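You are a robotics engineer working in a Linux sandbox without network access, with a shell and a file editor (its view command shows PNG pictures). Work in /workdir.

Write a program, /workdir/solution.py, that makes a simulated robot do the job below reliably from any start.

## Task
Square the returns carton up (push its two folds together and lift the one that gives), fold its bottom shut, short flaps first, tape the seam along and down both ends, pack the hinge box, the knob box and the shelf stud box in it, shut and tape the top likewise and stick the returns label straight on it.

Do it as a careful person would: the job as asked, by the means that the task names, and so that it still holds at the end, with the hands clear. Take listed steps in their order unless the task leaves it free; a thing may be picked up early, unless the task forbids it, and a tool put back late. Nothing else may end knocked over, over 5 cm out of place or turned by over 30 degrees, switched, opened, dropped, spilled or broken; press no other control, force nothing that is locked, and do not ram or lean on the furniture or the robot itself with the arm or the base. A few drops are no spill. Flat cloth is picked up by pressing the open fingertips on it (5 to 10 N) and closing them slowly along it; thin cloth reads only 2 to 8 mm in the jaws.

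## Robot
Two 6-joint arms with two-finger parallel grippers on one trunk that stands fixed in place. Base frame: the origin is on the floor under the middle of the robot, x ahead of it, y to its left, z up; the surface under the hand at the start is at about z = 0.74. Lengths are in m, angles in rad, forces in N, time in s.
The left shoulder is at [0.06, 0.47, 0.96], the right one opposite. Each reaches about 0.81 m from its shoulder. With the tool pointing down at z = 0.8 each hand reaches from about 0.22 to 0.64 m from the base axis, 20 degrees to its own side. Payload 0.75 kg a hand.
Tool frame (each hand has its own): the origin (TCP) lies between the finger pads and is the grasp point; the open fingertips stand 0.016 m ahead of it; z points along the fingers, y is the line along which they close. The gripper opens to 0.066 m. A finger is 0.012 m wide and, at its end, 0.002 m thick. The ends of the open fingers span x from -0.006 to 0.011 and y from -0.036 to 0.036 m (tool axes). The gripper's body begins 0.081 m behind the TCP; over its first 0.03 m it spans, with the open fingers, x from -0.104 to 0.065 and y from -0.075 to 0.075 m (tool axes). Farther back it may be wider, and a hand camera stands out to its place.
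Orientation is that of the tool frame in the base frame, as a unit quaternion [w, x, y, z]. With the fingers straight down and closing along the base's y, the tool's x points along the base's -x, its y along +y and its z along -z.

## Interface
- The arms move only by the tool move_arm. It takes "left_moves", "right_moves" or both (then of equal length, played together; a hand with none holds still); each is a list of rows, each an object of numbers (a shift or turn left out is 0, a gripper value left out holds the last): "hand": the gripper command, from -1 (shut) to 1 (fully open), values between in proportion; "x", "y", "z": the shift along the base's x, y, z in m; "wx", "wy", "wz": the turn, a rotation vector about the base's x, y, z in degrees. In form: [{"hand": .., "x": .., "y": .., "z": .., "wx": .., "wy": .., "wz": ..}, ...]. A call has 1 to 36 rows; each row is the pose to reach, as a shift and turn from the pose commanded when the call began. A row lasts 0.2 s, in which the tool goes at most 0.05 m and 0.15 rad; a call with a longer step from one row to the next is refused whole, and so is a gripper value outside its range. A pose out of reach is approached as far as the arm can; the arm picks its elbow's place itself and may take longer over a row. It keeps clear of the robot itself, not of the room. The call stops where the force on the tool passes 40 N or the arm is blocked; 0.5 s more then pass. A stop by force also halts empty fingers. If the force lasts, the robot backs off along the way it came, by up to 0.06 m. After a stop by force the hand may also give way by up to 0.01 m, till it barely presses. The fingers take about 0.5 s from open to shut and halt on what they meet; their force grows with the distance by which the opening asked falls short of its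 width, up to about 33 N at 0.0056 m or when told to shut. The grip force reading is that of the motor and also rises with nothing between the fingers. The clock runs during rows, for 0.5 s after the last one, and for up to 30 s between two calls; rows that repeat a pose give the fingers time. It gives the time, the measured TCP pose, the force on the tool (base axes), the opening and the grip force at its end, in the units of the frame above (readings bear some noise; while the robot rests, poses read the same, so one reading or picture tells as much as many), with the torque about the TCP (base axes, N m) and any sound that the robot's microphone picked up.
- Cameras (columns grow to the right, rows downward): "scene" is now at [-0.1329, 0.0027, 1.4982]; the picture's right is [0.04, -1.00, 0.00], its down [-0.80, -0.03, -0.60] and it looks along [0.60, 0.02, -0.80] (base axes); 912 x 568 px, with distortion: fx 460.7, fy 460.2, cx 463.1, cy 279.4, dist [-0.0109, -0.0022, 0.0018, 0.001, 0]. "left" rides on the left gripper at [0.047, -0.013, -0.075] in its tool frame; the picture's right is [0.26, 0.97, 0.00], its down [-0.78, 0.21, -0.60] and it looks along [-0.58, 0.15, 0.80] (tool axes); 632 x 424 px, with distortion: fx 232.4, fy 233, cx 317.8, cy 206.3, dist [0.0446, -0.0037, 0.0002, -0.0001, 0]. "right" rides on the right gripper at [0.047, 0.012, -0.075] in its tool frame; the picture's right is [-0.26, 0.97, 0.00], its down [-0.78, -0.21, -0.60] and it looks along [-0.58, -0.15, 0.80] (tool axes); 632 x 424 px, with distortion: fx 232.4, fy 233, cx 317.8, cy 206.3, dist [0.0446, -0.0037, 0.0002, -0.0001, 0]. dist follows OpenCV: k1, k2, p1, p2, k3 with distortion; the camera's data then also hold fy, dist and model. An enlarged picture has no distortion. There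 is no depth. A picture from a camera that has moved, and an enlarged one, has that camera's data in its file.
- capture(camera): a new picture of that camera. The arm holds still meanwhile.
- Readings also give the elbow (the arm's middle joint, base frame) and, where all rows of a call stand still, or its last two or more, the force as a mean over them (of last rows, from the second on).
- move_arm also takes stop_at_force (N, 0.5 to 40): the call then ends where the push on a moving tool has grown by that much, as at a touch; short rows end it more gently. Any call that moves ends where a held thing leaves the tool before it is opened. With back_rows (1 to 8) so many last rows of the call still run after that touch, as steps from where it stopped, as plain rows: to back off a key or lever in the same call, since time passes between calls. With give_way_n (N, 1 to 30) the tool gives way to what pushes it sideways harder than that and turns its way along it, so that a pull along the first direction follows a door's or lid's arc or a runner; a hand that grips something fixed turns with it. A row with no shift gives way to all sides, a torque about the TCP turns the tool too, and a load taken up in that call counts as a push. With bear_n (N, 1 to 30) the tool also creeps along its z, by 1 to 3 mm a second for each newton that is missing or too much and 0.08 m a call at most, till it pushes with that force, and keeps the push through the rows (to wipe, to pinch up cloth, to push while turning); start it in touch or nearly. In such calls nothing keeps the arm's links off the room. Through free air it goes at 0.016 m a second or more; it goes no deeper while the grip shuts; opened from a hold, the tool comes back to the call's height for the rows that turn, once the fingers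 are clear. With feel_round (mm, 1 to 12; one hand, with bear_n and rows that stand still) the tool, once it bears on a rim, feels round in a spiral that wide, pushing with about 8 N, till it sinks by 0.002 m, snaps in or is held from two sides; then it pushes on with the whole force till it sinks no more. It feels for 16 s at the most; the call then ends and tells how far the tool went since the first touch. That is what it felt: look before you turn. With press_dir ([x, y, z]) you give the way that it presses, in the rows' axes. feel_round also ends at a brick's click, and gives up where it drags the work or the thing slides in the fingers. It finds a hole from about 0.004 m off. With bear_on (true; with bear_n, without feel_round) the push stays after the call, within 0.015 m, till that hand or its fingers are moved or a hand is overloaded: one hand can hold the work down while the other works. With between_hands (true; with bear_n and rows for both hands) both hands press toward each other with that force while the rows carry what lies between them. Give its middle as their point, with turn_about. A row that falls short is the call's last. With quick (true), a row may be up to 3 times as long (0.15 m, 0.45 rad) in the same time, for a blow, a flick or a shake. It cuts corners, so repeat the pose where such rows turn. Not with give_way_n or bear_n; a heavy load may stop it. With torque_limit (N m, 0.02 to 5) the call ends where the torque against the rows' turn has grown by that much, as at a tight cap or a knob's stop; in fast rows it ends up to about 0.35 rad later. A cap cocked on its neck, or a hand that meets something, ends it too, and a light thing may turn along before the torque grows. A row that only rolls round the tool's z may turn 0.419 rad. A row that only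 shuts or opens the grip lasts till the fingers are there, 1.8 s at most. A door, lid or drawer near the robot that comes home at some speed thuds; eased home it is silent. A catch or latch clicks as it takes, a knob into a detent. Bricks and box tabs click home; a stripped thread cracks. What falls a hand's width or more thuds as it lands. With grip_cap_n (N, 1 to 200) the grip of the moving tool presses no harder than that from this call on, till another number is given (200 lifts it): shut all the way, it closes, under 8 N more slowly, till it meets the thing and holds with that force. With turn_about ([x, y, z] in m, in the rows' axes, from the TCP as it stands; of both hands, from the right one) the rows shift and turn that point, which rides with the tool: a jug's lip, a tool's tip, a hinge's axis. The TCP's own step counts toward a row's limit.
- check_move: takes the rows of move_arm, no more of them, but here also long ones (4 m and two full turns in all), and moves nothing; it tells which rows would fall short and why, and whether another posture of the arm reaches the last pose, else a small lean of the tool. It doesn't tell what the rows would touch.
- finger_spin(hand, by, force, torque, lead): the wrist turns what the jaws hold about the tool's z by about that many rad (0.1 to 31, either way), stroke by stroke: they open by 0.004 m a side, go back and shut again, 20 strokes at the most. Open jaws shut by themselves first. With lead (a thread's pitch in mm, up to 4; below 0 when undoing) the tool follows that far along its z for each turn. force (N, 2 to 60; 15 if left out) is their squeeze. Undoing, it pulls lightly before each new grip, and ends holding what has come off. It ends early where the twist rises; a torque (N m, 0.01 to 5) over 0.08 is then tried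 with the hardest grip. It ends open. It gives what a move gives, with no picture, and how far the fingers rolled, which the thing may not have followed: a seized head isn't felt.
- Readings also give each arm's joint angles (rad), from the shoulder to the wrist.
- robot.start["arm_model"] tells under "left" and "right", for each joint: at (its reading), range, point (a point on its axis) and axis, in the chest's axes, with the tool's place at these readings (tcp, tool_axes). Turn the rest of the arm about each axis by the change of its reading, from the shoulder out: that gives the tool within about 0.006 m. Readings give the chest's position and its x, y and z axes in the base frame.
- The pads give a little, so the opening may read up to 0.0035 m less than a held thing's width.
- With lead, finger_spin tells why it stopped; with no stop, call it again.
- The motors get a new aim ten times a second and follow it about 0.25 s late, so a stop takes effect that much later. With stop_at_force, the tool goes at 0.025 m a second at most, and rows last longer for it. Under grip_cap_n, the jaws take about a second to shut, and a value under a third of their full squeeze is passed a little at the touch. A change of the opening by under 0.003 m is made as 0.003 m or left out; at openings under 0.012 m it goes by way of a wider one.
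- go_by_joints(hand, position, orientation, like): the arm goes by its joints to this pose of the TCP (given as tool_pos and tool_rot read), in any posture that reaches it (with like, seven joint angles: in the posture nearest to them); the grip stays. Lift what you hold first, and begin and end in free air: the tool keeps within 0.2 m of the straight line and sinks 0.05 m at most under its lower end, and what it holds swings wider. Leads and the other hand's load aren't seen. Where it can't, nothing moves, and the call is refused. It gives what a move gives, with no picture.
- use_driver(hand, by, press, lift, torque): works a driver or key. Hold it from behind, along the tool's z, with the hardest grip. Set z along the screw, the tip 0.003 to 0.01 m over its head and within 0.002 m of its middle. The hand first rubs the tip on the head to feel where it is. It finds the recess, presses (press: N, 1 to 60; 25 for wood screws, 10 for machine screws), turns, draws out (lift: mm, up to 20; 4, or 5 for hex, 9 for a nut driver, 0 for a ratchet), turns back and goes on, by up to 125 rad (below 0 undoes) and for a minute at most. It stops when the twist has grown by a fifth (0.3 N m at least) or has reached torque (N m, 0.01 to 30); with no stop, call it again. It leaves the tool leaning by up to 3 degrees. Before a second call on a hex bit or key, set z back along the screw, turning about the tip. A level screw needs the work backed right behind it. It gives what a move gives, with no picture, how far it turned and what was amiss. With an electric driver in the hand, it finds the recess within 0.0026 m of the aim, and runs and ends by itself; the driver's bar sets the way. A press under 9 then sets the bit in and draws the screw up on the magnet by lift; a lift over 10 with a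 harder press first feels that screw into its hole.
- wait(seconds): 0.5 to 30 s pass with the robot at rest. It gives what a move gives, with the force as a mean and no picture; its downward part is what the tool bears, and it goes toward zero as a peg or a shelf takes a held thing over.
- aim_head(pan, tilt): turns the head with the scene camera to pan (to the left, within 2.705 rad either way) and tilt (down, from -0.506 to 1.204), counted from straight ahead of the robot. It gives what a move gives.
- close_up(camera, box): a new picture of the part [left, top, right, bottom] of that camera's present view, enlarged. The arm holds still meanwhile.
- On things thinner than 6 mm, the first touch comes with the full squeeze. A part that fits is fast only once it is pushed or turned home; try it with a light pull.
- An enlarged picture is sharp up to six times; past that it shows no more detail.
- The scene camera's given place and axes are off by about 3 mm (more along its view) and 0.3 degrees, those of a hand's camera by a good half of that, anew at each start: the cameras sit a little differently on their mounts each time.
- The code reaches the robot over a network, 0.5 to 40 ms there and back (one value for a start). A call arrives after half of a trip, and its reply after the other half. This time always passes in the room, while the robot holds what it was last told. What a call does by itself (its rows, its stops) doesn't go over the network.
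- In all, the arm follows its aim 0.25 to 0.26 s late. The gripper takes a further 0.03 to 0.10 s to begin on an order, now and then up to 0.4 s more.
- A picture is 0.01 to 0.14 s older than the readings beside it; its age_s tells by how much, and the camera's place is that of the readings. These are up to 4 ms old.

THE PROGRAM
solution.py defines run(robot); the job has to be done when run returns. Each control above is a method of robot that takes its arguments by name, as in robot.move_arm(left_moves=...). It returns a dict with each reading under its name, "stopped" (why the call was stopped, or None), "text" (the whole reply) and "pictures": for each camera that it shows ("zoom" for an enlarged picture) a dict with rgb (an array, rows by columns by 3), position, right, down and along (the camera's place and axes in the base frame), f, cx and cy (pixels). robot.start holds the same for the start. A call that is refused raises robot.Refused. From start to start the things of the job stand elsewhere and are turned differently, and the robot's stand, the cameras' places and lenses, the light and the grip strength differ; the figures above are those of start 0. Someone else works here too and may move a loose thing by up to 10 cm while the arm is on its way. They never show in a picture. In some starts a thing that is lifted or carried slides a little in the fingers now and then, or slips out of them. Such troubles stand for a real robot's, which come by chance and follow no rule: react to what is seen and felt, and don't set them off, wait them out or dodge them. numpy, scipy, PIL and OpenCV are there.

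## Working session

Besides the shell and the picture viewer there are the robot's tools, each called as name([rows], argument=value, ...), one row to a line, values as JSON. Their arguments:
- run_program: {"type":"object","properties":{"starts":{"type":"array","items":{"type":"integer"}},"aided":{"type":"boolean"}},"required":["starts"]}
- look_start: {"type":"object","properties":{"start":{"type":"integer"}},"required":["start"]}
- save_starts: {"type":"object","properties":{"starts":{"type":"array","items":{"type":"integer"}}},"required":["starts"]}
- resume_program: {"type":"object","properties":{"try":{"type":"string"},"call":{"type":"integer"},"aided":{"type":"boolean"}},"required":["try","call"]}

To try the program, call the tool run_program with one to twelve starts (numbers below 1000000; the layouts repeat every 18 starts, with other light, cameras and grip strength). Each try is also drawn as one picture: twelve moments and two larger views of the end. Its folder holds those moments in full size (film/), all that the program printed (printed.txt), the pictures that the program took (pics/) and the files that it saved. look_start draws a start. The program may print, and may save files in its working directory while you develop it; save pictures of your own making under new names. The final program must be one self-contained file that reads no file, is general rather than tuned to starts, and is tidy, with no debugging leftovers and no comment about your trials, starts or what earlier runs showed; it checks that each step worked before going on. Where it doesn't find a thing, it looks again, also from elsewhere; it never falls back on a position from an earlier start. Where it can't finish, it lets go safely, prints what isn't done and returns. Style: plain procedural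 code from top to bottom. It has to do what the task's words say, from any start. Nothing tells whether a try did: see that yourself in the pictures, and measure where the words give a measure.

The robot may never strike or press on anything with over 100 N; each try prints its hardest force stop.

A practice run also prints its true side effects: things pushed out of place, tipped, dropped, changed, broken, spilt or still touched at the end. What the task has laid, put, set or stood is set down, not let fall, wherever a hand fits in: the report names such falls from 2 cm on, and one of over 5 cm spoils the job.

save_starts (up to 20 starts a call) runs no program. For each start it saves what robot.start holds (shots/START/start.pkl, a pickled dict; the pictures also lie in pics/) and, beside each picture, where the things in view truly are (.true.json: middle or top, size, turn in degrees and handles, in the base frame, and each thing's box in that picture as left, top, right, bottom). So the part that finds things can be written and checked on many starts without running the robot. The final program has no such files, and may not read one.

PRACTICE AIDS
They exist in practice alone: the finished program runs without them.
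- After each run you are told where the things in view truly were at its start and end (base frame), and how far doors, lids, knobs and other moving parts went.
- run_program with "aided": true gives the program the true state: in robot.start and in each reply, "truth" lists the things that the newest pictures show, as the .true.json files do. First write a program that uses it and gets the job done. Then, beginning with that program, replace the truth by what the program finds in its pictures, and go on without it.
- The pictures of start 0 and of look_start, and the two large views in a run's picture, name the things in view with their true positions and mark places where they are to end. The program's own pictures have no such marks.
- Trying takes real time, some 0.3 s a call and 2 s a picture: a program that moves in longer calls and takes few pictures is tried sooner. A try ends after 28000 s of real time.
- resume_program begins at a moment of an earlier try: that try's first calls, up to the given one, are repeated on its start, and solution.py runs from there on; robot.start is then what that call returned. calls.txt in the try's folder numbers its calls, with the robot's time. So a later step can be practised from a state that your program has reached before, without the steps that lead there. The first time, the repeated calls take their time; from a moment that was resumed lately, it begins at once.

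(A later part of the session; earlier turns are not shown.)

```bash
cd /workdir && cat src/b_vision.py
```

```text
# -------------------------------------------------------------- the things

BOXES = {'hinge box': ('green', 0.1, 0.052, 0.038), 'knob box': ('yellow', 0.08, 0.045, 0.038),
         'shelf stud box': ('red', 0.065, 0.042, 0.028)}
LABEL_LONG, LABEL_WIDE, LABEL_HEIGHT = 0.114, 0.076, TABLE + 0.075

# The carton: half its outer length and width, its flaps, and the height of its middle either way up.
HALF_LONG, HALF_WIDE, FLAP = 0.1135, 0.0785, 0.075
BOTTOM_UP, UPRIGHT = TABLE + 0.126, TABLE + 0.052

# The tape gun in its own axes: toward the nose, toward the top of the roll, along the roll's axle.
ROLLER, ROLL, GUN_GRIP = vec(0.1415, -0.0505, 0), vec(0.036, 0.0085, 0), vec(-0.046, -0.0175, 0)
GUN_HALF = 0.029


def cuboid(centre, R, size):
    return centre + (vec(*np.ndindex(2, 2, 2)) - 0.5) * size @ R.T


def drum(centre, radius, length):
    return np.array([centre + heading(a) * radius + Z * length * s for a in range(0, 360, 24) for s in (-0.5, 0.5)])


def gun_parts():
    return {'roll': drum(ROLL, 0.054, 0.05), 'roller': drum(ROLLER, 0.012, 2 * GUN_HALF),
            'hub': drum(ROLL, 0.037, 0), 'handle': cuboid(vec(-0.0915, -0.0175, 0), np.eye(3), vec(0.123, 0.018, 0.034))}


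def panels(middle, u, e, t, flaps, far_flaps):
    """Walls and flaps of the carton: its long walls run along u, its short ones along e and its tube along t.

    The flaps at the end that t points to, and those at the other, are bent inward by these angles,
    in the order: long at -e, long at +e, short at -u, short at +u.
    """
    walls = [(-e * HALF_WIDE, u * HALF_LONG), (e * HALF_WIDE, u * HALF_LONG),
             (-u * HALF_LONG, e * HALF_WIDE), (u * HALF_LONG, e * HALF_WIDE)]
    parts = []
    for i, (out, along) in enumerate(walls):
        inward = unit(along * (out @ along) / (along @ along) - out)
        parts.append([middle + out + along * a + t * b for a in (-1, 1) for b in (-0.05, 0.05)])
        for end, angle in ((t, flaps[i]), (-t, far_flaps[i])):
            reach = (end * cos(angle) + inward * sin(angle)) * FLAP
            parts.append([middle + out + end * 0.05 + along * a + reach * b for a in (-0.97, 0.97) for b in (0, 1)])
    return np.array(parts)


def lying_panels(x, y, yaw, skew):
    """The carton on its front wall, with (x, y) under its middle."""
    u = heading(yaw)
    e = u * cos(skew) + Z * sin(skew)
    return panels(vec(x, y, TABLE + 0.004 + 0.075 * e[2]), u, e, heading(yaw + 90), [0] * 4, [0] * 4)


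def standing_panels(z, x, y, yaw, skew, *flaps):
    return panels(vec(x, y, z), heading(yaw), heading(yaw + skew), Z, flaps, [0 if z == BOTTOM_UP else 90] * 4)


# ------------------------------------------------------------------ seeing

def project(picture, points):
    d = np.asarray(points) - picture['position']
    depth = np.maximum(d @ picture['along'], 0.01)
    x, y = d @ picture['right'] / depth, d @ picture['down'] / depth
    if 'dist' in picture:
        r2 = np.minimum(x * x + y * y, 4)
        bulge = 1 + picture['dist'][0] * r2 + picture['dist'][1] * r2 * r2
        x, y = x * bulge, y * bulge
    return np.stack([picture['cx'] + picture['f'] * x, picture['cy'] + picture['f'] * y], -1)


def on_level(picture, pixel, z):
    """Where a pixel's ray meets the height z, lens distortion aside."""
    ray = (picture['along'] + picture['right'] * (pixel[0] - picture['cx']) / picture['f']
           + picture['down'] * (pixel[1] - picture['cy']) / picture['f'])
    return picture['position'] + ray * (z - picture['position'][2]) / min(ray[2], -0.01)


def sample(picture, layer, points):
    where = project(picture, points).astype(np.float32)
    return cv2.remap(layer.astype(np.float32), where[..., 0], where[..., 1], cv2.INTER_LINEAR)


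def log_colour(picture):
    return np.log(cv2.GaussianBlur(picture['rgb'].astype(np.float32), (0, 0), 0.9) + 4)


def wood_colour(picture, points):
    """The middling colour of the brighter half of these points of the table."""
    seen = sample(picture, log_colour(picture), points).reshape(-1, 3)
    seen = seen[(seen[:, 0] > seen[:, 2]) & (seen.min(1) > 2)]
    if len(seen) < 50:
        raise RuntimeError('the table is not in view')
    return np.median(seen[seen.mean(1) >= np.median(seen.mean(1))], axis=0)


def sort_colours(picture, wood):
    """Adds masks of the colours, judged against the table's wood so that the light does not matter."""
    r, g, b = np.moveaxis(log_colour(picture) - wood, -1, 0)
    red, yellow = r - g, g - b
    picture.update(
        green=(red < -0.3) & (yellow > -0.2), yellow=(yellow > 0.35) & (yellow - 2.6 * red > 0.1),
        red=(red > 0.36) & (yellow < 0.3), blue=(red < -0.3) & (yellow < -0.42),
        orange=(red > 0.17) & (yellow > 0.27) & (yellow - 2.6 * red < 0.1),
        card=(red > 0.05) & (red < 0.42) & (yellow > -0.03), wood=(np.abs(red) <= 0.05) & (np.abs(yellow) < 0.11),
        white=(yellow < -0.11) & (red > -0.3) & (g > -0.25), dark=(yellow < -0.1) & (red > -0.3) & (g < -0.55))
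    return picture


def look(camera='scene'):
    picture = dict(call('capture', camera=camera)['pictures'][camera])
    for key in ('position', 'right', 'down', 'along'):
        picture[key] = np.asarray(picture[key], float)
    S[camera + ' view'] = picture
    if camera == 'scene':
        grid = np.stack(np.meshgrid(np.arange(0.34, 0.6, 0.005), np.arange(-0.6, 0.38, 0.005), TABLE), -1)[:, :, 0]
        if 'wood' not in S:
            S['wood'] = wood_colour(picture, grid)
        return sort_colours(picture, S['wood'])
    grid = np.stack(np.meshgrid(*[np.linspace(-0.15, 0.15, 40)] * 2, 0), -1)[:, :, 0]
    return sort_colours(picture, wood_colour(picture, at_height(measured(camera)[0], TABLE) + grid))


def look_close(point, size):
    """An enlarged view from the head of a region that is about size high."""
    view = S['scene view']
    height, width = view['rgb'].shape[:2]
    half = min(view['f'] * size / 2 / ((point - view['position']) @ view['along']), height / 2 - 1)
    half = vec(half * width / height, half)
    centre = np.clip(project(view, point), half, vec(width, height) - half)
    picture = dict(call('close_up', camera='scene', box=np.r_[centre - half, centre + half].astype(int).tolist())
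                   ['pictures']['zoom'])
    for key in ('position', 'right', 'down', 'along'):
        picture[key] = np.asarray(picture[key], float)
    picture.update(rgb=cv2.resize(picture['rgb'], None, fx=0.5, fy=0.5, interpolation=cv2.INTER_AREA),
                   f=picture['f'] / 2, cx=picture['cx'] / 2 - 0.25, cy=picture['cy'] / 2 - 0.25)
    return sort_colours(picture, S['wood'])


def morph(mask, operation, size):
    return cv2.morphologyEx(mask.astype(np.uint8), operation, np.ones((size, size), np.uint8)) > 0


def patches(mask, most=4):
    """The largest connected parts of a mask."""
    count, labels, stats, _ = cv2.connectedComponentsWithStats(mask.astype(np.uint8))
    return [labels == i + 1 for i in np.argsort(-stats[1:, cv2.CC_STAT_AREA])[:most]
            if stats[i + 1, cv2.CC_STAT_AREA] >= 30]


def hull(mask):
    outline = cv2.convexHull(cv2.findNonZero(mask.astype(np.uint8)))
    return cv2.fillConvexPoly(np.zeros(mask.shape, np.uint8), outline, 1) > 0


def middle_of(mask):
    return np.argwhere(mask).mean(0)[::-1]


def draw(picture, parts):
    """The silhouette of convex parts, each given by its corners."""
    canvas = np.zeros(picture['rgb'].shape[:2], np.uint8)
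    for corners in (project(picture, parts) * 16).astype(np.int32):
        cv2.fillConvexPoly(canvas, cv2.convexHull(corners), 1, cv2.LINE_8, 4)
    return canvas


def fit(picture, layers, guesses, steps, stiffness=0.0):
    """Fits shapes to masks. A layer is (mask, pixels that tell nothing, parts as a function of the values).

    Gives the best values and how well shapes and masks then overlap, from 0 to 1. A value that strays by its
    step from the first guess costs its stiffness, as a share of the masks' area.
    """
    weights = [np.where(mask, 1, np.where(hidden, 0, -1)).astype(np.float32) for mask, hidden, _ in layers]
    area = max(sum(mask.sum() for mask, _, _ in layers), 1)
    steps, first = vec(*steps), vec(*guesses[0])

    def cost(values):
        cover = 0
        for weight, (_, _, parts) in zip(weights, layers):
            canvas = draw(picture, parts(*values))
            x, y, w, h = cv2.boundingRect(canvas)
            cover += np.sum(weight[y:y + h, x:x + w] * canvas[y:y + h, x:x + w])
        return np.sum(stiffness * ((values - first) / steps) ** 2) - cover / area

    values = min((vec(*guess) for guess in guesses), key=cost)
    for scale in (1, -0.5, 0.25):
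        simplex = np.vstack([values, values + np.diag(steps * scale)])
        values = minimize(cost, values, method='Nelder-Mead',
                          options=dict(initial_simplex=simplex, maxfev=40 * len(values), fatol=2e-4, xatol=1e3)).x
    drawn = [draw(picture, parts(*values)) > 0 for _, _, parts in layers]
    both = sum((shape & mask).sum() for shape, (mask, _, _) in zip(drawn, layers))
    either = sum((shape & ~hidden | mask).sum() for shape, (mask, hidden, _) in zip(drawn, layers))
    return values, both / max(either, 1)


def on_table(point):
    return S['near edge'] - 0.04 < point[0] < 0.9 and -0.95 < point[1] < S['left edge'] + 0.02


def find_cuboid(picture, candidates, hidden, size, z):
    """Middle and yaw of the level cuboid that fits one of the masks; None if none fits."""
    parts = lambda x, y, yaw: [cuboid(vec(x, y, z), turn(Z, yaw), size)]
    for mask in map(hull, candidates):
        x, y, _ = on_level(picture, middle_of(mask), z)
        if on_table((x, y)) and 0.45 < mask.sum() / max(draw(picture, parts(x, y, 45)).sum(), 1) < 1.6:
            values, match = fit(picture, [(mask, hidden, parts)],
                                [(x, y, yaw) for yaw in range(-90, 90, 12)], (0.005, 0.005, 8))
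            if match > 0.7:
                return vec(values[0], values[1], z), wrap(values[2], 180)


def box_masks(picture, name):
    """Patches of a box's colour, joined across the white panels on it."""
    gap = int(picture['f'] * 0.012 / (picture['position'][2] - TABLE)) | 1
    return patches(morph(picture[BOXES[name][0]], cv2.MORPH_CLOSE, gap), 8)


def find_box(picture, name):
    size = vec(*BOXES[name][1:])
    return find_cuboid(picture, box_masks(picture, name), picture['dark'], size, TABLE + size[2] / 2)


def label_masks(picture):
    """White patches that dark surrounds."""
    around = morph(picture['dark'], cv2.MORPH_DILATE, 7)
    return [mask for mask in patches(morph(picture['white'], cv2.MORPH_OPEN, 4), 16)
            if np.mean(around[morph(hull(mask), cv2.MORPH_GRADIENT, 3)]) > 0.6]


def find_label(picture):
    """The label on its feeder: its middle, and the heading from its free end to the other."""
    return find_cuboid(picture, label_masks(picture), False, vec(LABEL_LONG, LABEL_WIDE, 0), LABEL_HEIGHT)


def lying_gun(x, y, yaw, face):
    """Middle and axes of the gun on the table; face is 1 with the roll to the left of the handle, else -1."""
    return vec(x, y, TABLE + GUN_HALF), turn(Z, yaw) @ np.diag([1, face, face])


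def find_gun(picture):
    """The tape gun lying on one of its sides, as (x, y, yaw, face), from its blue hub and handle."""
    parts, best = gun_parts(), (0.7, None)
    blue = [(hull(mask), on_level(picture, middle_of(mask), TABLE + 0.045))
            for mask in patches(morph(picture['blue'], cv2.MORPH_OPEN, 3), 8)]
    blue = [found for found in blue if on_table(found[1] + X * 0.05)][:3]
    for (hub, front), (handle, back), face in ((a, b, face) for a in blue for b in blue for face in (1, -1)):
        if 0.08 < np.linalg.norm(front - back) < 0.17:
            def placed(part, lift):
                return lambda x, y, yaw: [vec(x, y, TABLE + lift) + parts[part] @ lying_gun(x, y, yaw, face)[1].T]
            yaw = bearing(front - back) - 11.5 * face
            x, y, _ = front - lying_gun(0, 0, yaw, face)[1] @ ROLL
            values, match = fit(picture, [(hub, False, placed('hub', 0.054)),
                                          (handle, picture['dark'], placed('handle', GUN_HALF))],
                                [(x, y, yaw)], (0.005, 0.005, 3))
            best = max(best, (match, (*values, face)), key=lambda found: found[0])
    return best[1]


def find_table(picture):
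    """The table's near and left edges, and the leaflet that stands on it as blocks."""
    xs, ys = np.arange(0.2, 1.1, 0.005), np.arange(-0.95, 0.8, 0.005)
    grid = np.stack(np.meshgrid(xs, ys, TABLE, indexing='ij'), -1)[:, :, 0]
    wood = patches(morph(sample(picture, picture['wood'] | picture['card'], grid) > 0.5, cv2.MORPH_OPEN, 5), 1)
    if not wood:
        return None
    rows, columns = wood[0].any(1), wood[0].any(0)
    near = np.median(xs[wood[0].argmax(0)][columns])
    left = np.median(ys[::-1][wood[0][:, ::-1].argmax(1)][rows])
    paper = (sample(picture, picture['white'], grid) > 0.5) & morph(hull(wood[0]), cv2.MORPH_ERODE, 5)
    blocks = []
    for sheet in patches(morph(paper, cv2.MORPH_CLOSE, 3), 1):
        sheet = hull(sheet)
        across = np.flatnonzero(sheet.any(0))
        if len(across) > 50:
            inner = across[len(across) // 4:-len(across) // 4]
            slope, x0 = np.polyfit(ys[inner], xs[sheet.argmax(0)[inner]], 1)
            foot = ys[across][xs[sheet.argmax(0)[across]] < x0 + slope * ys[across] + 0.03]
            yaw = -np.degrees(np.arctan(slope))
            middle = vec(x0 + slope * foot.mean(), foot.mean(), 0)
            blocks = [block(middle + heading(yaw) * (0.1 + back), yaw, 0.2, np.ptp(foot) + 0.02, TABLE + top)
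                      for back, top in ((0, 0.06), (0.02, 0.13), (0.045, 0.2), (0.07, 0.27))]
    return near, left, blocks


def find_carton(picture, parts, guess, steps, stiffness=0.0):
    """Fits the carton to the card in view; the first values are x, y and yaw."""
    card = patches(morph(picture['card'], cv2.MORPH_OPEN, 3), 6)
    near = morph(draw(picture, parts(*guess)), cv2.MORPH_DILATE, 9)
    card = [mask for i, mask in enumerate(card) if i == 0 or near[mask].mean() > 0.7]
    if not card:
        return vec(*guess), 0
    card = np.any(card, axis=0)
    shift = on_level(picture, middle_of(card), 0.83) - on_level(picture, middle_of(near), 0.83) if near.any() else 0 * X
    guesses = [guess] + [(guess[0] + shift[0] * k, guess[1] + shift[1] * k, guess[2] + yaw, *guess[3:])
                         for k in (0.5, 1) for yaw in range(-45, 46, 15)]
    beside = picture['wood'] | picture['white'] & ~hull(card)
    return fit(picture, [(card, ~beside, parts)], guesses, steps, stiffness)
```

```bash
cd /workdir && cat src/c_poses.py
```

```text
# ------------------------------------------------------ poses for the steps
# Each function gives poses, or (left, right) pairs of them, for a carton whose middle is at O and whose seam
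# has the heading yaw. The same poses serve to choose the places to work at and to do the work.

def dragging(F, yaw):
    """Shut fingertips on the flat carton."""
    u = heading(yaw)
    return (tip_at(F - u * 0.11, leaning(heading(yaw * 0.5 - 25), 45), -1, TIP_EDGE),
            tip_at(F + u * 0.11, leaning(heading(yaw * 0.5 + 105), 30), -1, TIP_EDGE))


def at_folds(F, yaw, gap, skew=0):
    """Open fingertips against the two folds of the lying carton, whose walls stand at skew."""
    u, share = heading(yaw), max(skew - 25, 0) / 65
    return (tip_at(F - u * (0.185 + gap), leaning(u, 45 + 5 * share), 1),
            tip_at(F + u * (0.035 + gap + 0.15 * cos(skew)) + Z * 0.15 * sin(skew), leaning(-u, 30 + 25 * share), 1))


def on_flap(hinge, yaw, rise, grip):
    """Pinches a flap that points from its hinge toward the robot, risen by some degrees."""
    along = Z * sin(rise) - heading(yaw + 90) * cos(rise)
    return hinge + along * 0.055, axes(-along, heading(yaw)), grip


def standing_up(O, skew):
    """Carries the upper bottom flap of the lying tube up and over, so that it comes to stand around O."""
    height = 0.15 * sin(skew)
    feet = at_height(O, TABLE) - X * height / 2 - Y * 0.04 * cos(skew)
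    radius, last = np.hypot(0.175, height), np.degrees(np.arctan2(0.175, -height))
    return [on_flap(feet + (Z * sin(a) - X * cos(a)) * radius, -90, rise, -1)
            for a, rise in zip(np.linspace(75, last, 5), np.linspace(75, 88, 5))]


def short_flap_pinch(O, yaw, skew, lean, grip):
    u, e = heading(yaw), heading(yaw + skew)
    pair = []
    for s in (-1, 1):
        along = Z * cos(lean) + np.cross(e, Z) * s * sin(lean)
        R = turn(np.cross(e, along), 22) @ axes(-along, -e)
        pair.append((O + u * s * 0.1115 - e * 0.015 + Z * 0.048 + along * 0.057, R, grip))
    return pair


def folding(O, way, half, angle, radius, lean):
    """Open fingers on the backs of two facing flaps that stand at an angle; way runs from the left to the right one."""
    spot = vec(-0.006 + 0.017 * np.clip((angle - 30) / 50, 0, 1), 0, 0.016)
    return [tip_at(O + Z * 0.05 - inward * half + (inward * sin(angle) + Z * cos(angle)) * radius
                   + (Z * sin(angle) - inward * cos(angle)) * 0.0035, leaning(inward, lean), 1, spot)
            for inward in (way, -way)]


def short_bottom_folds(O, yaw):
    return [folding(O - Z * 0.002, heading(yaw), 0.11, *stage) for stage in (
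        (-25, 0.062, 38), (15, 0.062, 38), (35, 0.06, 38), (55, 0.055, 38), (75, 0.05, 38), (110, 0.042, 38),
        (135, 0.04, 34), (178, 0.042, 22))]


def long_bottom_folds(O, yaw):
    return [folding(O, heading(yaw - 90), 0.075, angle, radius, 45 + angle / 10) for angle, radius in (
        (-40, 0.064), (0, 0.064), (20, 0.062), (35, 0.06), (50, 0.056), (65, 0.052), (80, 0.048), (95, 0.045),
        (105, 0.045))]


def turning(O, yaw, contact, gap):
    """Shut fingertips at facing spots of the walls; contact is the left one in the carton's axes."""
    normal = yaw + (90 if abs(contact[1]) == HALF_WIDE else 90 - 90 * np.sign(contact[0]))
    spot = turn(Z, yaw) @ vec(*contact, 0) + heading(normal) * gap + Z * (0.008 if O[2] == UPRIGHT else -0.012)
    back = normal + np.clip(wrap(100 - normal), -66, 66), normal + np.clip(wrap(68 - normal), -66, 66)
    return (tip_at(O + spot, leaning(-heading(back[0]), 50), -1),
            tip_at(O - spot * vec(1, 1, -1), leaning(heading(back[1]), 50), -1))


def stroke(start, yaw, end, by, gap=0.0):
    """Turns the carton by up to a quarter turn, and shifts it; the first and last pairs stand off the walls."""
    contacts = (((-0.078, HALF_WIDE), (HALF_LONG, 0.045)) if by > 0 else ((0.078, HALF_WIDE), (-HALF_LONG, 0.045)))
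    contact, yaw = min(((contact, yaw + half) for contact in contacts for half in (0, 180)),
                       key=lambda c: abs(wrap(bearing(c[0]) + c[1] + by / 2 - 90)))
    return ([turning(start, yaw, contact, 0.035)]
            + [turning(start + (end - start) * k, yaw + by * k, contact, gap) for k in np.linspace(0, 1, 7)]
            + [turning(end, yaw + by, contact, 0.035)])


def lid(O):
    """The middle of the carton's shut upper face."""
    return O + Z * 0.055


def on_lid(O, yaw, along, across, above, hand, grip):
    """Fingertips on the shut long flaps, reaching in from the hand's side."""
    n = heading(yaw + 90)
    return tip_at(lid(O) + heading(yaw) * along + n * across + Z * above, leaning(-n * SIDE[hand], 58), grip, TIP_EDGE)


def gun_axes(yaw, tilt):
    nose = heading(yaw) * cos(tilt) - Z * sin(tilt)
    top = heading(yaw) * sin(tilt) + Z * cos(tilt)
    return np.column_stack([nose, top, np.cross(nose, top)])


def holding_gun(point, R, spot=ROLLER):
    """The right hand's pose that gives the gun the axes R and puts a spot of it on a point."""
    offset, in_hand = S.get('gun in hand', (vec(-0.044, 0.0175, -0.007), np.diag([-1.0, 1, -1])))
    return tip_at(point, R @ in_hand.T, -1, offset + in_hand @ spot)


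def taping(O, yaw, along, above):
    """The gun, nose down, with its roller's axle this far along the seam and over the lid."""
    return holding_gun(lid(O) + heading(yaw) * along + Z * above, gun_axes(yaw, 87))


def rolling_over(O, yaw, roll, gap, pitch):
    """The left fingertips are the pivot; the open right hand rolls the carton by the other long wall."""
    n, up = heading(yaw + 90), Z * cos(roll) + heading(yaw) * sin(roll)
    R = axes(n * cos(pitch) - up * sin(pitch), -up * cos(pitch) - n * sin(pitch))
    return (tip_at(O + n * (HALF_WIDE + gap), leaning(heading(yaw * 0.5 - 80), 62), -1),
            tip_at(O - n * (HALF_WIDE + gap), R, 1, vec(0.002, 0, 0.016)))


def flipping(start, end, yaw):
    high = at_height(start, 0.937), at_height(end, 0.937)
    return ([rolling_over(start, yaw, 180, 0, -15), rolling_over(high[0], yaw, 180, 0, 0)]
            + [rolling_over(high[0] + (high[1] - high[0]) * k, yaw, 180 - 180 * k, 0, 0) for k in np.linspace(0.1, 1, 10)]
            + [rolling_over(end + Z * 0.02, yaw, 0, 0, 25), rolling_over(end, yaw, 0, 0, 27)])


def beside(O, yaw, across, z, lean):
    """Open fingertips at both sides of the seam."""
    n = heading(yaw + 90)
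    return [tip_at(at_height(O, z) + n * s * across, leaning(-n * s, lean), 1) for s in (1, -1)]


def spreading(O, yaw):
    return [beside(O, yaw, *stage) for stage in (
        (0.04, 0.95, 42), (0.04, 0.895, 42), (0.09, 0.89, 40), (0.115, 0.87, 35), (0.12, 0.845, 32), (0.117, 0.822, 30))]


def in_carton(O, yaw, along, z, grip):
    """The left fingertips inside the open carton, closing along the seam."""
    n = heading(yaw + 90)
    return tip_at(at_height(O, z) + heading(yaw) * along - n * 0.02, leaning(-n, 14), grip)


def short_top_folds(O, yaw):
    """Shut fingertips reach in from the sides: the left behind the near flap, the right behind the far one."""
    u = heading(yaw)
    return [[tip_at(O + Z * 0.0475 - inward * 0.11 + (inward * sin(angle) + Z * cos(angle)) * radius
                    + (Z * sin(angle) - inward * cos(angle)) * 0.006, leaning(heading(yaw + way), lean), -1)
             for inward, way in ((u, -65), (-u, 82))] for angle, radius, lean in (
        (-30, 0.06, 45), (0, 0.06, 45), (20, 0.06, 42), (40, 0.06, 38), (60, 0.06, 35), (80, 0.055, 32),
        (100, 0.05, 28), (120, 0.047, 24), (140, 0.045, 20), (160, 0.045, 20))]


def long_top_folds(O, yaw):
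    """From under the spread flaps up and over."""
    return ([beside(O, yaw, *stage) for stage in ((0.175, 0.852, 55), (0.135, 0.86, 55), (0.11, 0.89, 55))]
            + [folding(O + Z * 0.0015, heading(yaw - 90), 0.075, angle, 0.06 if angle < 70 else 0.05, 55)
               for angle in (0, 20, 40, 60, 80, 95, 105)])


def holding_label(point, yaw, pitch, grip):
    """The left hand, closing up and down, with its fingers pitched down along the heading yaw."""
    z = heading(yaw) * cos(pitch) - Z * sin(pitch)
    return point, axes(z, heading(yaw + 90)), grip


def label_spot(O, yaw):
    return lid(O) + heading(yaw + 90) * 0.03


def dabbing(point, yaw):
    return tip_at(point, leaning(heading(yaw + 90), 30), -1, TIP_EDGE)
```

```bash
cd /workdir && cat b.sh p.sh dev/harness.py dev/mklay.py dev/vt1.py; cat dev/glib.py
```

```text
#!/bin/bash
# b.sh [-r rundir call] files...   (dev build with harness)
cd /workdir; B=0; ST=""
if [ "$1" = "-r" ]; then B=$3; ST=$(python3 -c "
import pickle,base64
d=pickle.loads(pickle.load(open('$2/states.pkl','rb'))[$3]); d.pop('resume',None)
print(base64.b64encode(pickle.dumps(d)).decode())"); shift 3; fi
cat "$@" dev/harness.py > solution.py; echo "_BASE = $B; _STATE = '$ST'" >> solution.py; python3 -m py_compile solution.py && echo built
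#!/bin/bash
# p.sh cols width [first last] [rundir] : montage of the program's pictures of the newest run
cd /workdir; d=${5:-$(tools/last.sh)}
f=$(ls $d/pics/*.png | grep -v '/000_' | grep -E "${PAT:-.}" | sed -n "${3:-1},${4:-99}p")
python3 tools/mont.py m.png $1 $2 $f

# ---- development harness ----
import pickle as _pk, base64 as _b64
_run = run
class _Spy:
    def __init__(s, robot, n):
        s._r = robot; s._n = n; s.start = robot.start; s.Refused = robot.Refused; s._log = {}
    def _keep(s):
        s._log[s._n] = _pk.dumps({k: v for k, v in S.items() if k not in ('robot', 'r', 'cap', 'reading') and not k.startswith('pic')})
    def __getattr__(s, name):
        f = getattr(s._r, name)
        def g(**kw):
            s._keep(); r = f(**kw); s._n += 1; s.last = r
            return r
        return g
def run(robot):
    spy = _Spy(robot, _BASE)
    S['resume'] = _pk.loads(_b64.b64decode(_STATE)) if _STATE else None
    try: _run(spy)
    finally:
        spy._keep(); _pk.dump(spy._log, open('states.pkl', 'wb'))
from vt1 import *
LF={9:(.52,-.27,-2),10:(.64,-.26,0),11:(.66,-.22,0),12:(.69,-.35,8),13:(.62,-.28,0),14:(.63,-.2,0),15:(.75,.05,8),16:(.62,-.27,-5),17:(.73,-.17,-8.5)}
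L={}
for k in range(18):
    p,d=load(k+18 if k<9 else k); S['near edge'],S['left edge'],b=find_table(p)
    if k>=9:
        x,y,yaw=LF[k]; b=[block(vec(x,y,0)+heading(yaw)*(0.1+back),yaw,0.2,0.45,TABLE+top) for back,top in ((0,0.06),(0.02,0.13),(0.045,0.2),(0.07,0.27))]
    g=find_gun(p) if 'blue tape gun' not in d else (*d['blue tape gun']['centre'][:2],d['blue tape gun']['yaw'],1)
    v,m=find_carton(p,lambda x,y,yaw:lying_panels(x,y,yaw,2),(0.42,-0.2,-90),(0.01,0.01,4))
    lab=d.get('returns label'); lab=(vec(*lab['centre']),lab['yaw']+90) if lab else (vec(.575,.046,.815),10)
    L[k]=dict(near=S['near edge'],left=S['left edge'],leaflet=b,gun=g,flat=v,label=lab,boxes={n:(vec(*d[n]['centre']),wrap(d[n]['yaw'],180)) for n in BOXES})
    print(k,np.round(g,3) if g else None,v,lab)
pickle.dump(L,open('dev/layouts.pkl','wb'))
import pickle,json,time,sys
exec(open('/workdir/src/a_base.py').read()+open('/workdir/src/b_vision.py').read())
np.set_printoptions(precision=3,suppress=True,linewidth=190)
def load(k):
    if k>=18 and k<27: p,T=pickle.load(open(f'runs/069_start{k}/survey.pkl','rb'))[0]
    else:
        p=pickle.load(open(f'shots/{k}/start.pkl','rb'))['pictures']['scene']; T=json.load(open(f'shots/{k}/pics/000_scene.true.json')); T=T['things'] if isinstance(T,dict) else T
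    S.clear()
    class R:
        Refused=KeyError
        def capture(s,camera): return {'pictures':{'scene':p}}
    S['robot']=R(); return look(),{t['name']:t for t in T}
if __name__=='__main__':
  for k in list(range(18,27))+list(range(18)):
    p,d=load(k); t0=time.time(); s='%2d'%k
    def err(f,t,off=0):
        if f is None: return ' ---None--- '
        if t is None: return ' (%.3f %.3f %.0f)'%(f[0][0],f[0][1],f[1])
        return ' %3.0f %3.0f %3.0f |'%(*((f[0][:2]-np.array(t['centre'][:2]))*1000),wrap(f[1]-t['yaw']-off,180))
    for n in BOXES: s+=err(find_box(p,n),d.get(n))
    s+=' L'+err(find_label(p),d.get('returns label'),90)
    g=find_gun(p); s+=' G'+err(g and (vec(*g[:2]),g[2]),d.get('blue tape gun'))+str(g and g[3])
    v,m=find_carton(p,lambda x,y,yaw:lying_panels(x,y,yaw,2),(0.42,-0.2,-90),(0.01,0.01,4))
    s+=' C'+err((vec(*v[:2],0)-heading(v[2])*0.075,v[2]),d.get('returns carton'))+'%.2f'%m
    n,l,b=find_table(p); s+=' T %.3f %.3f '%(n,l)+(str(np.round([b[0][0]-.1,b[0][1],b[0][2],b[0][4]*2],2)) if b else '')
    print(s,'%.1fs'%(time.time()-t0))
def paint(p):
    im=np.zeros_like(p['rgb'])
    for n,c in dict(wood=(200,190,150),card=(120,70,30),dark=(60,60,60),white=(255,255,255),green=(0,200,0),yellow=(255,255,0),red=(255,0,0),blue=(0,80,255),orange=(255,130,0)).items(): im[p[n]]=c
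    return im
from scipy.optimize import least_squares
GA=-0.046
ROLLER=A(0.1415,-0.0505,0)
def gun_true():
    g=truth('blue tape gun'); c=np.array(g['centre']); d=c-np.array(g['handles'][0]); p,Rt=pose('right')
    R0=Rt@S.get('G0',DOWN)
    def f(v):
        R=Rot.from_rotvec(v).as_matrix()@R0
        return np.r_[(R@A(0.093,0.0175,0)-d)/0.0007,(np.degrees(np.arccos(R[2,2]))-g['tilt'])/0.4,((np.degrees(np.arctan2(R[1,0],R[0,0]))-g['yaw']+180)%360-180)/0.4*np.hypot(R[0,0],R[1,0]),v*2]
    R=Rot.from_rotvec(least_squares(f,A(.01,.01,.01)).x).as_matrix()@R0
    return c+R@ROLLER,R
def learn_grip():
    P,R=gun_true(); p,Rt=pose('right'); S['grip']=(Rt.T@(P-p),Rt.T@R)
def gun_rot(tilt,h=X):
    t=np.radians(tilt); a=h*np.cos(t)-Z*np.sin(t); b=h*np.sin(t)+Z*np.cos(t)
    return np.column_stack([a,b,np.cross(a,b)])
def gun_at(P,R,g=None):
    o,Rg=S['grip']; Rt=R@Rg.T
    return (np.asarray(P,float)-Rt@o,Rt,g)
def gun(P,tilt,h=X,g=None): return gun_at(P,gun_rot(tilt,h),g)
def gt(tag=''):
    if truth('blue tape gun'):
        p,Rt=pose('right'); P,R=gun_true()
        print(tag,'#%d'%callno(),'roller',np.round(P,3),'tilt %.0f side %.0f head %.0f'%(np.degrees(np.arctan2(-R[2,0],R[2,1])),np.degrees(np.arcsin(R[2,2])),np.degrees(np.arctan2(R[0,2],-R[1,2]))),'slip',np.round(np.degrees(Rot.from_matrix(Rt.T@R@S.get('G0',DOWN).T).as_rotvec())), 'F',S['r']['right_contact_force'],S['r']['right_opening'],S['r'].get('sound',''))
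    for n,t in truth().items():
        if 'tape' in n and 'gun' not in n: print(t)
def pick_gun(lean=30,ga=-0.036,z=0.746):
    g=truth('blue tape gun'); c=np.array(g['centre']); Rg=rot(Z,g['yaw']); P=c+Rg@A(ga,-0.0175,0); P[2]=z; R=Rg@ori(X,lean); S['G0']=R.T@Rg
    reach(right=tip(P+Z*0.06,R,0.4,A(0.002,0,0.016))); move(right=rel('right',-Z*0.06),v=0.06); brief('at')
    move(right=[(None,None,-1)]*7,grip_cap_n=S.get('gcap',200)); gt('grip'); learn_grip(); print(S['r']['right_grip_force'])
    Q=A(0,-0.010,-0.029); Q0=c+Rg@(ROLLER+Q); R1=gun_rot(40,rot(Z,-30)@X); rv=Rot.from_matrix(R1@Rg.T).as_rotvec(); pts=[]
    for s in np.linspace(0.1,0.7,7):
        R=Rot.from_rotvec(rv*s).as_matrix()@Rg; pts.append(gun_at(Q0-R@Q+Z*0.004,R))
    move(right=pts,w=0.4); gt('rolled')
    move(right=gun_at(Q0+A(-0.05,0.03,0.1),R1),w=0.4); gt('up')
def rp(tag=''):
    P,R=gun_true(); O,u,n,t,T=carton(); p,Rt=pose('right')
    print(tag,'u %.3f n %.3f z %.3f tilt %.0f'%((P-O)@u,(P-O)@n,P[2],np.degrees(np.arctan2(-R[2,0],R[2,1]))),S['r']['right_contact_force'],np.round((p-S['cmd']['right'][0])*1000),'slip',np.round(np.degrees(Rot.from_matrix(Rt.T@R@S.get('G0',DOWN).T).as_rotvec())),S['r']['right_opening'],np.round(O[:2],3),S['r'].get('sound',''))
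def put_gun(c,yaw):
    Rg=rot(Z,yaw); Q=A(0,-0.010,-0.029); Q0=c+Rg@(ROLLER+Q); R1=gun_rot(40,rot(Z,-30)@X); rv=Rot.from_matrix(R1@Rg.T).as_rotvec(); pts=[]
    move(right=gun_at(Q0+A(-0.05,0.03,0.1),R1),w=0.5); look_truth(); learn_grip(); gt('over')
    for s in np.linspace(0.7,0.0,8):
        R=Rot.from_rotvec(rv*s).as_matrix()@Rg; pts.append(gun_at(Q0-R@Q+Z*0.006,R))
    move(right=pts[:1],v=0.08,w=0.4); gt('nose'); move(right=pts[1:],w=0.4); gt('down')
    move(right=[(None,None,0.3)]*3); gt('open'); move(right=rel('right',Z*0.1)); print(truth('blue tape gun'),S['r'].get('sound'))
def wall_normal():
    O,u,n,t,T=carton(); e=np.cos(np.radians(T))*u+np.sin(np.radians(T))*n; h=unit(np.cross(e,Z)); return h*np.sign(h[0])
def wp(tag,h):
    P,R=gun_true(); O,u,n=upright(); p,Rt=pose('right')
    print(tag,'u %.3f n %.3f z %.3f tilt %.0f skew %.1f side %.1f'%((P-O)@u,(P-O)@n,P[2],np.degrees(np.arctan2(-R[2,0],R[2,1])),np.degrees(np.arcsin(R[:,2]@h)),np.degrees(np.arcsin(R[2,2]))),S['r']['right_contact_force'],np.round((p-S['cmd']['right'][0])*1000),S['r']['right_opening'],np.round(O[:2],3))
```

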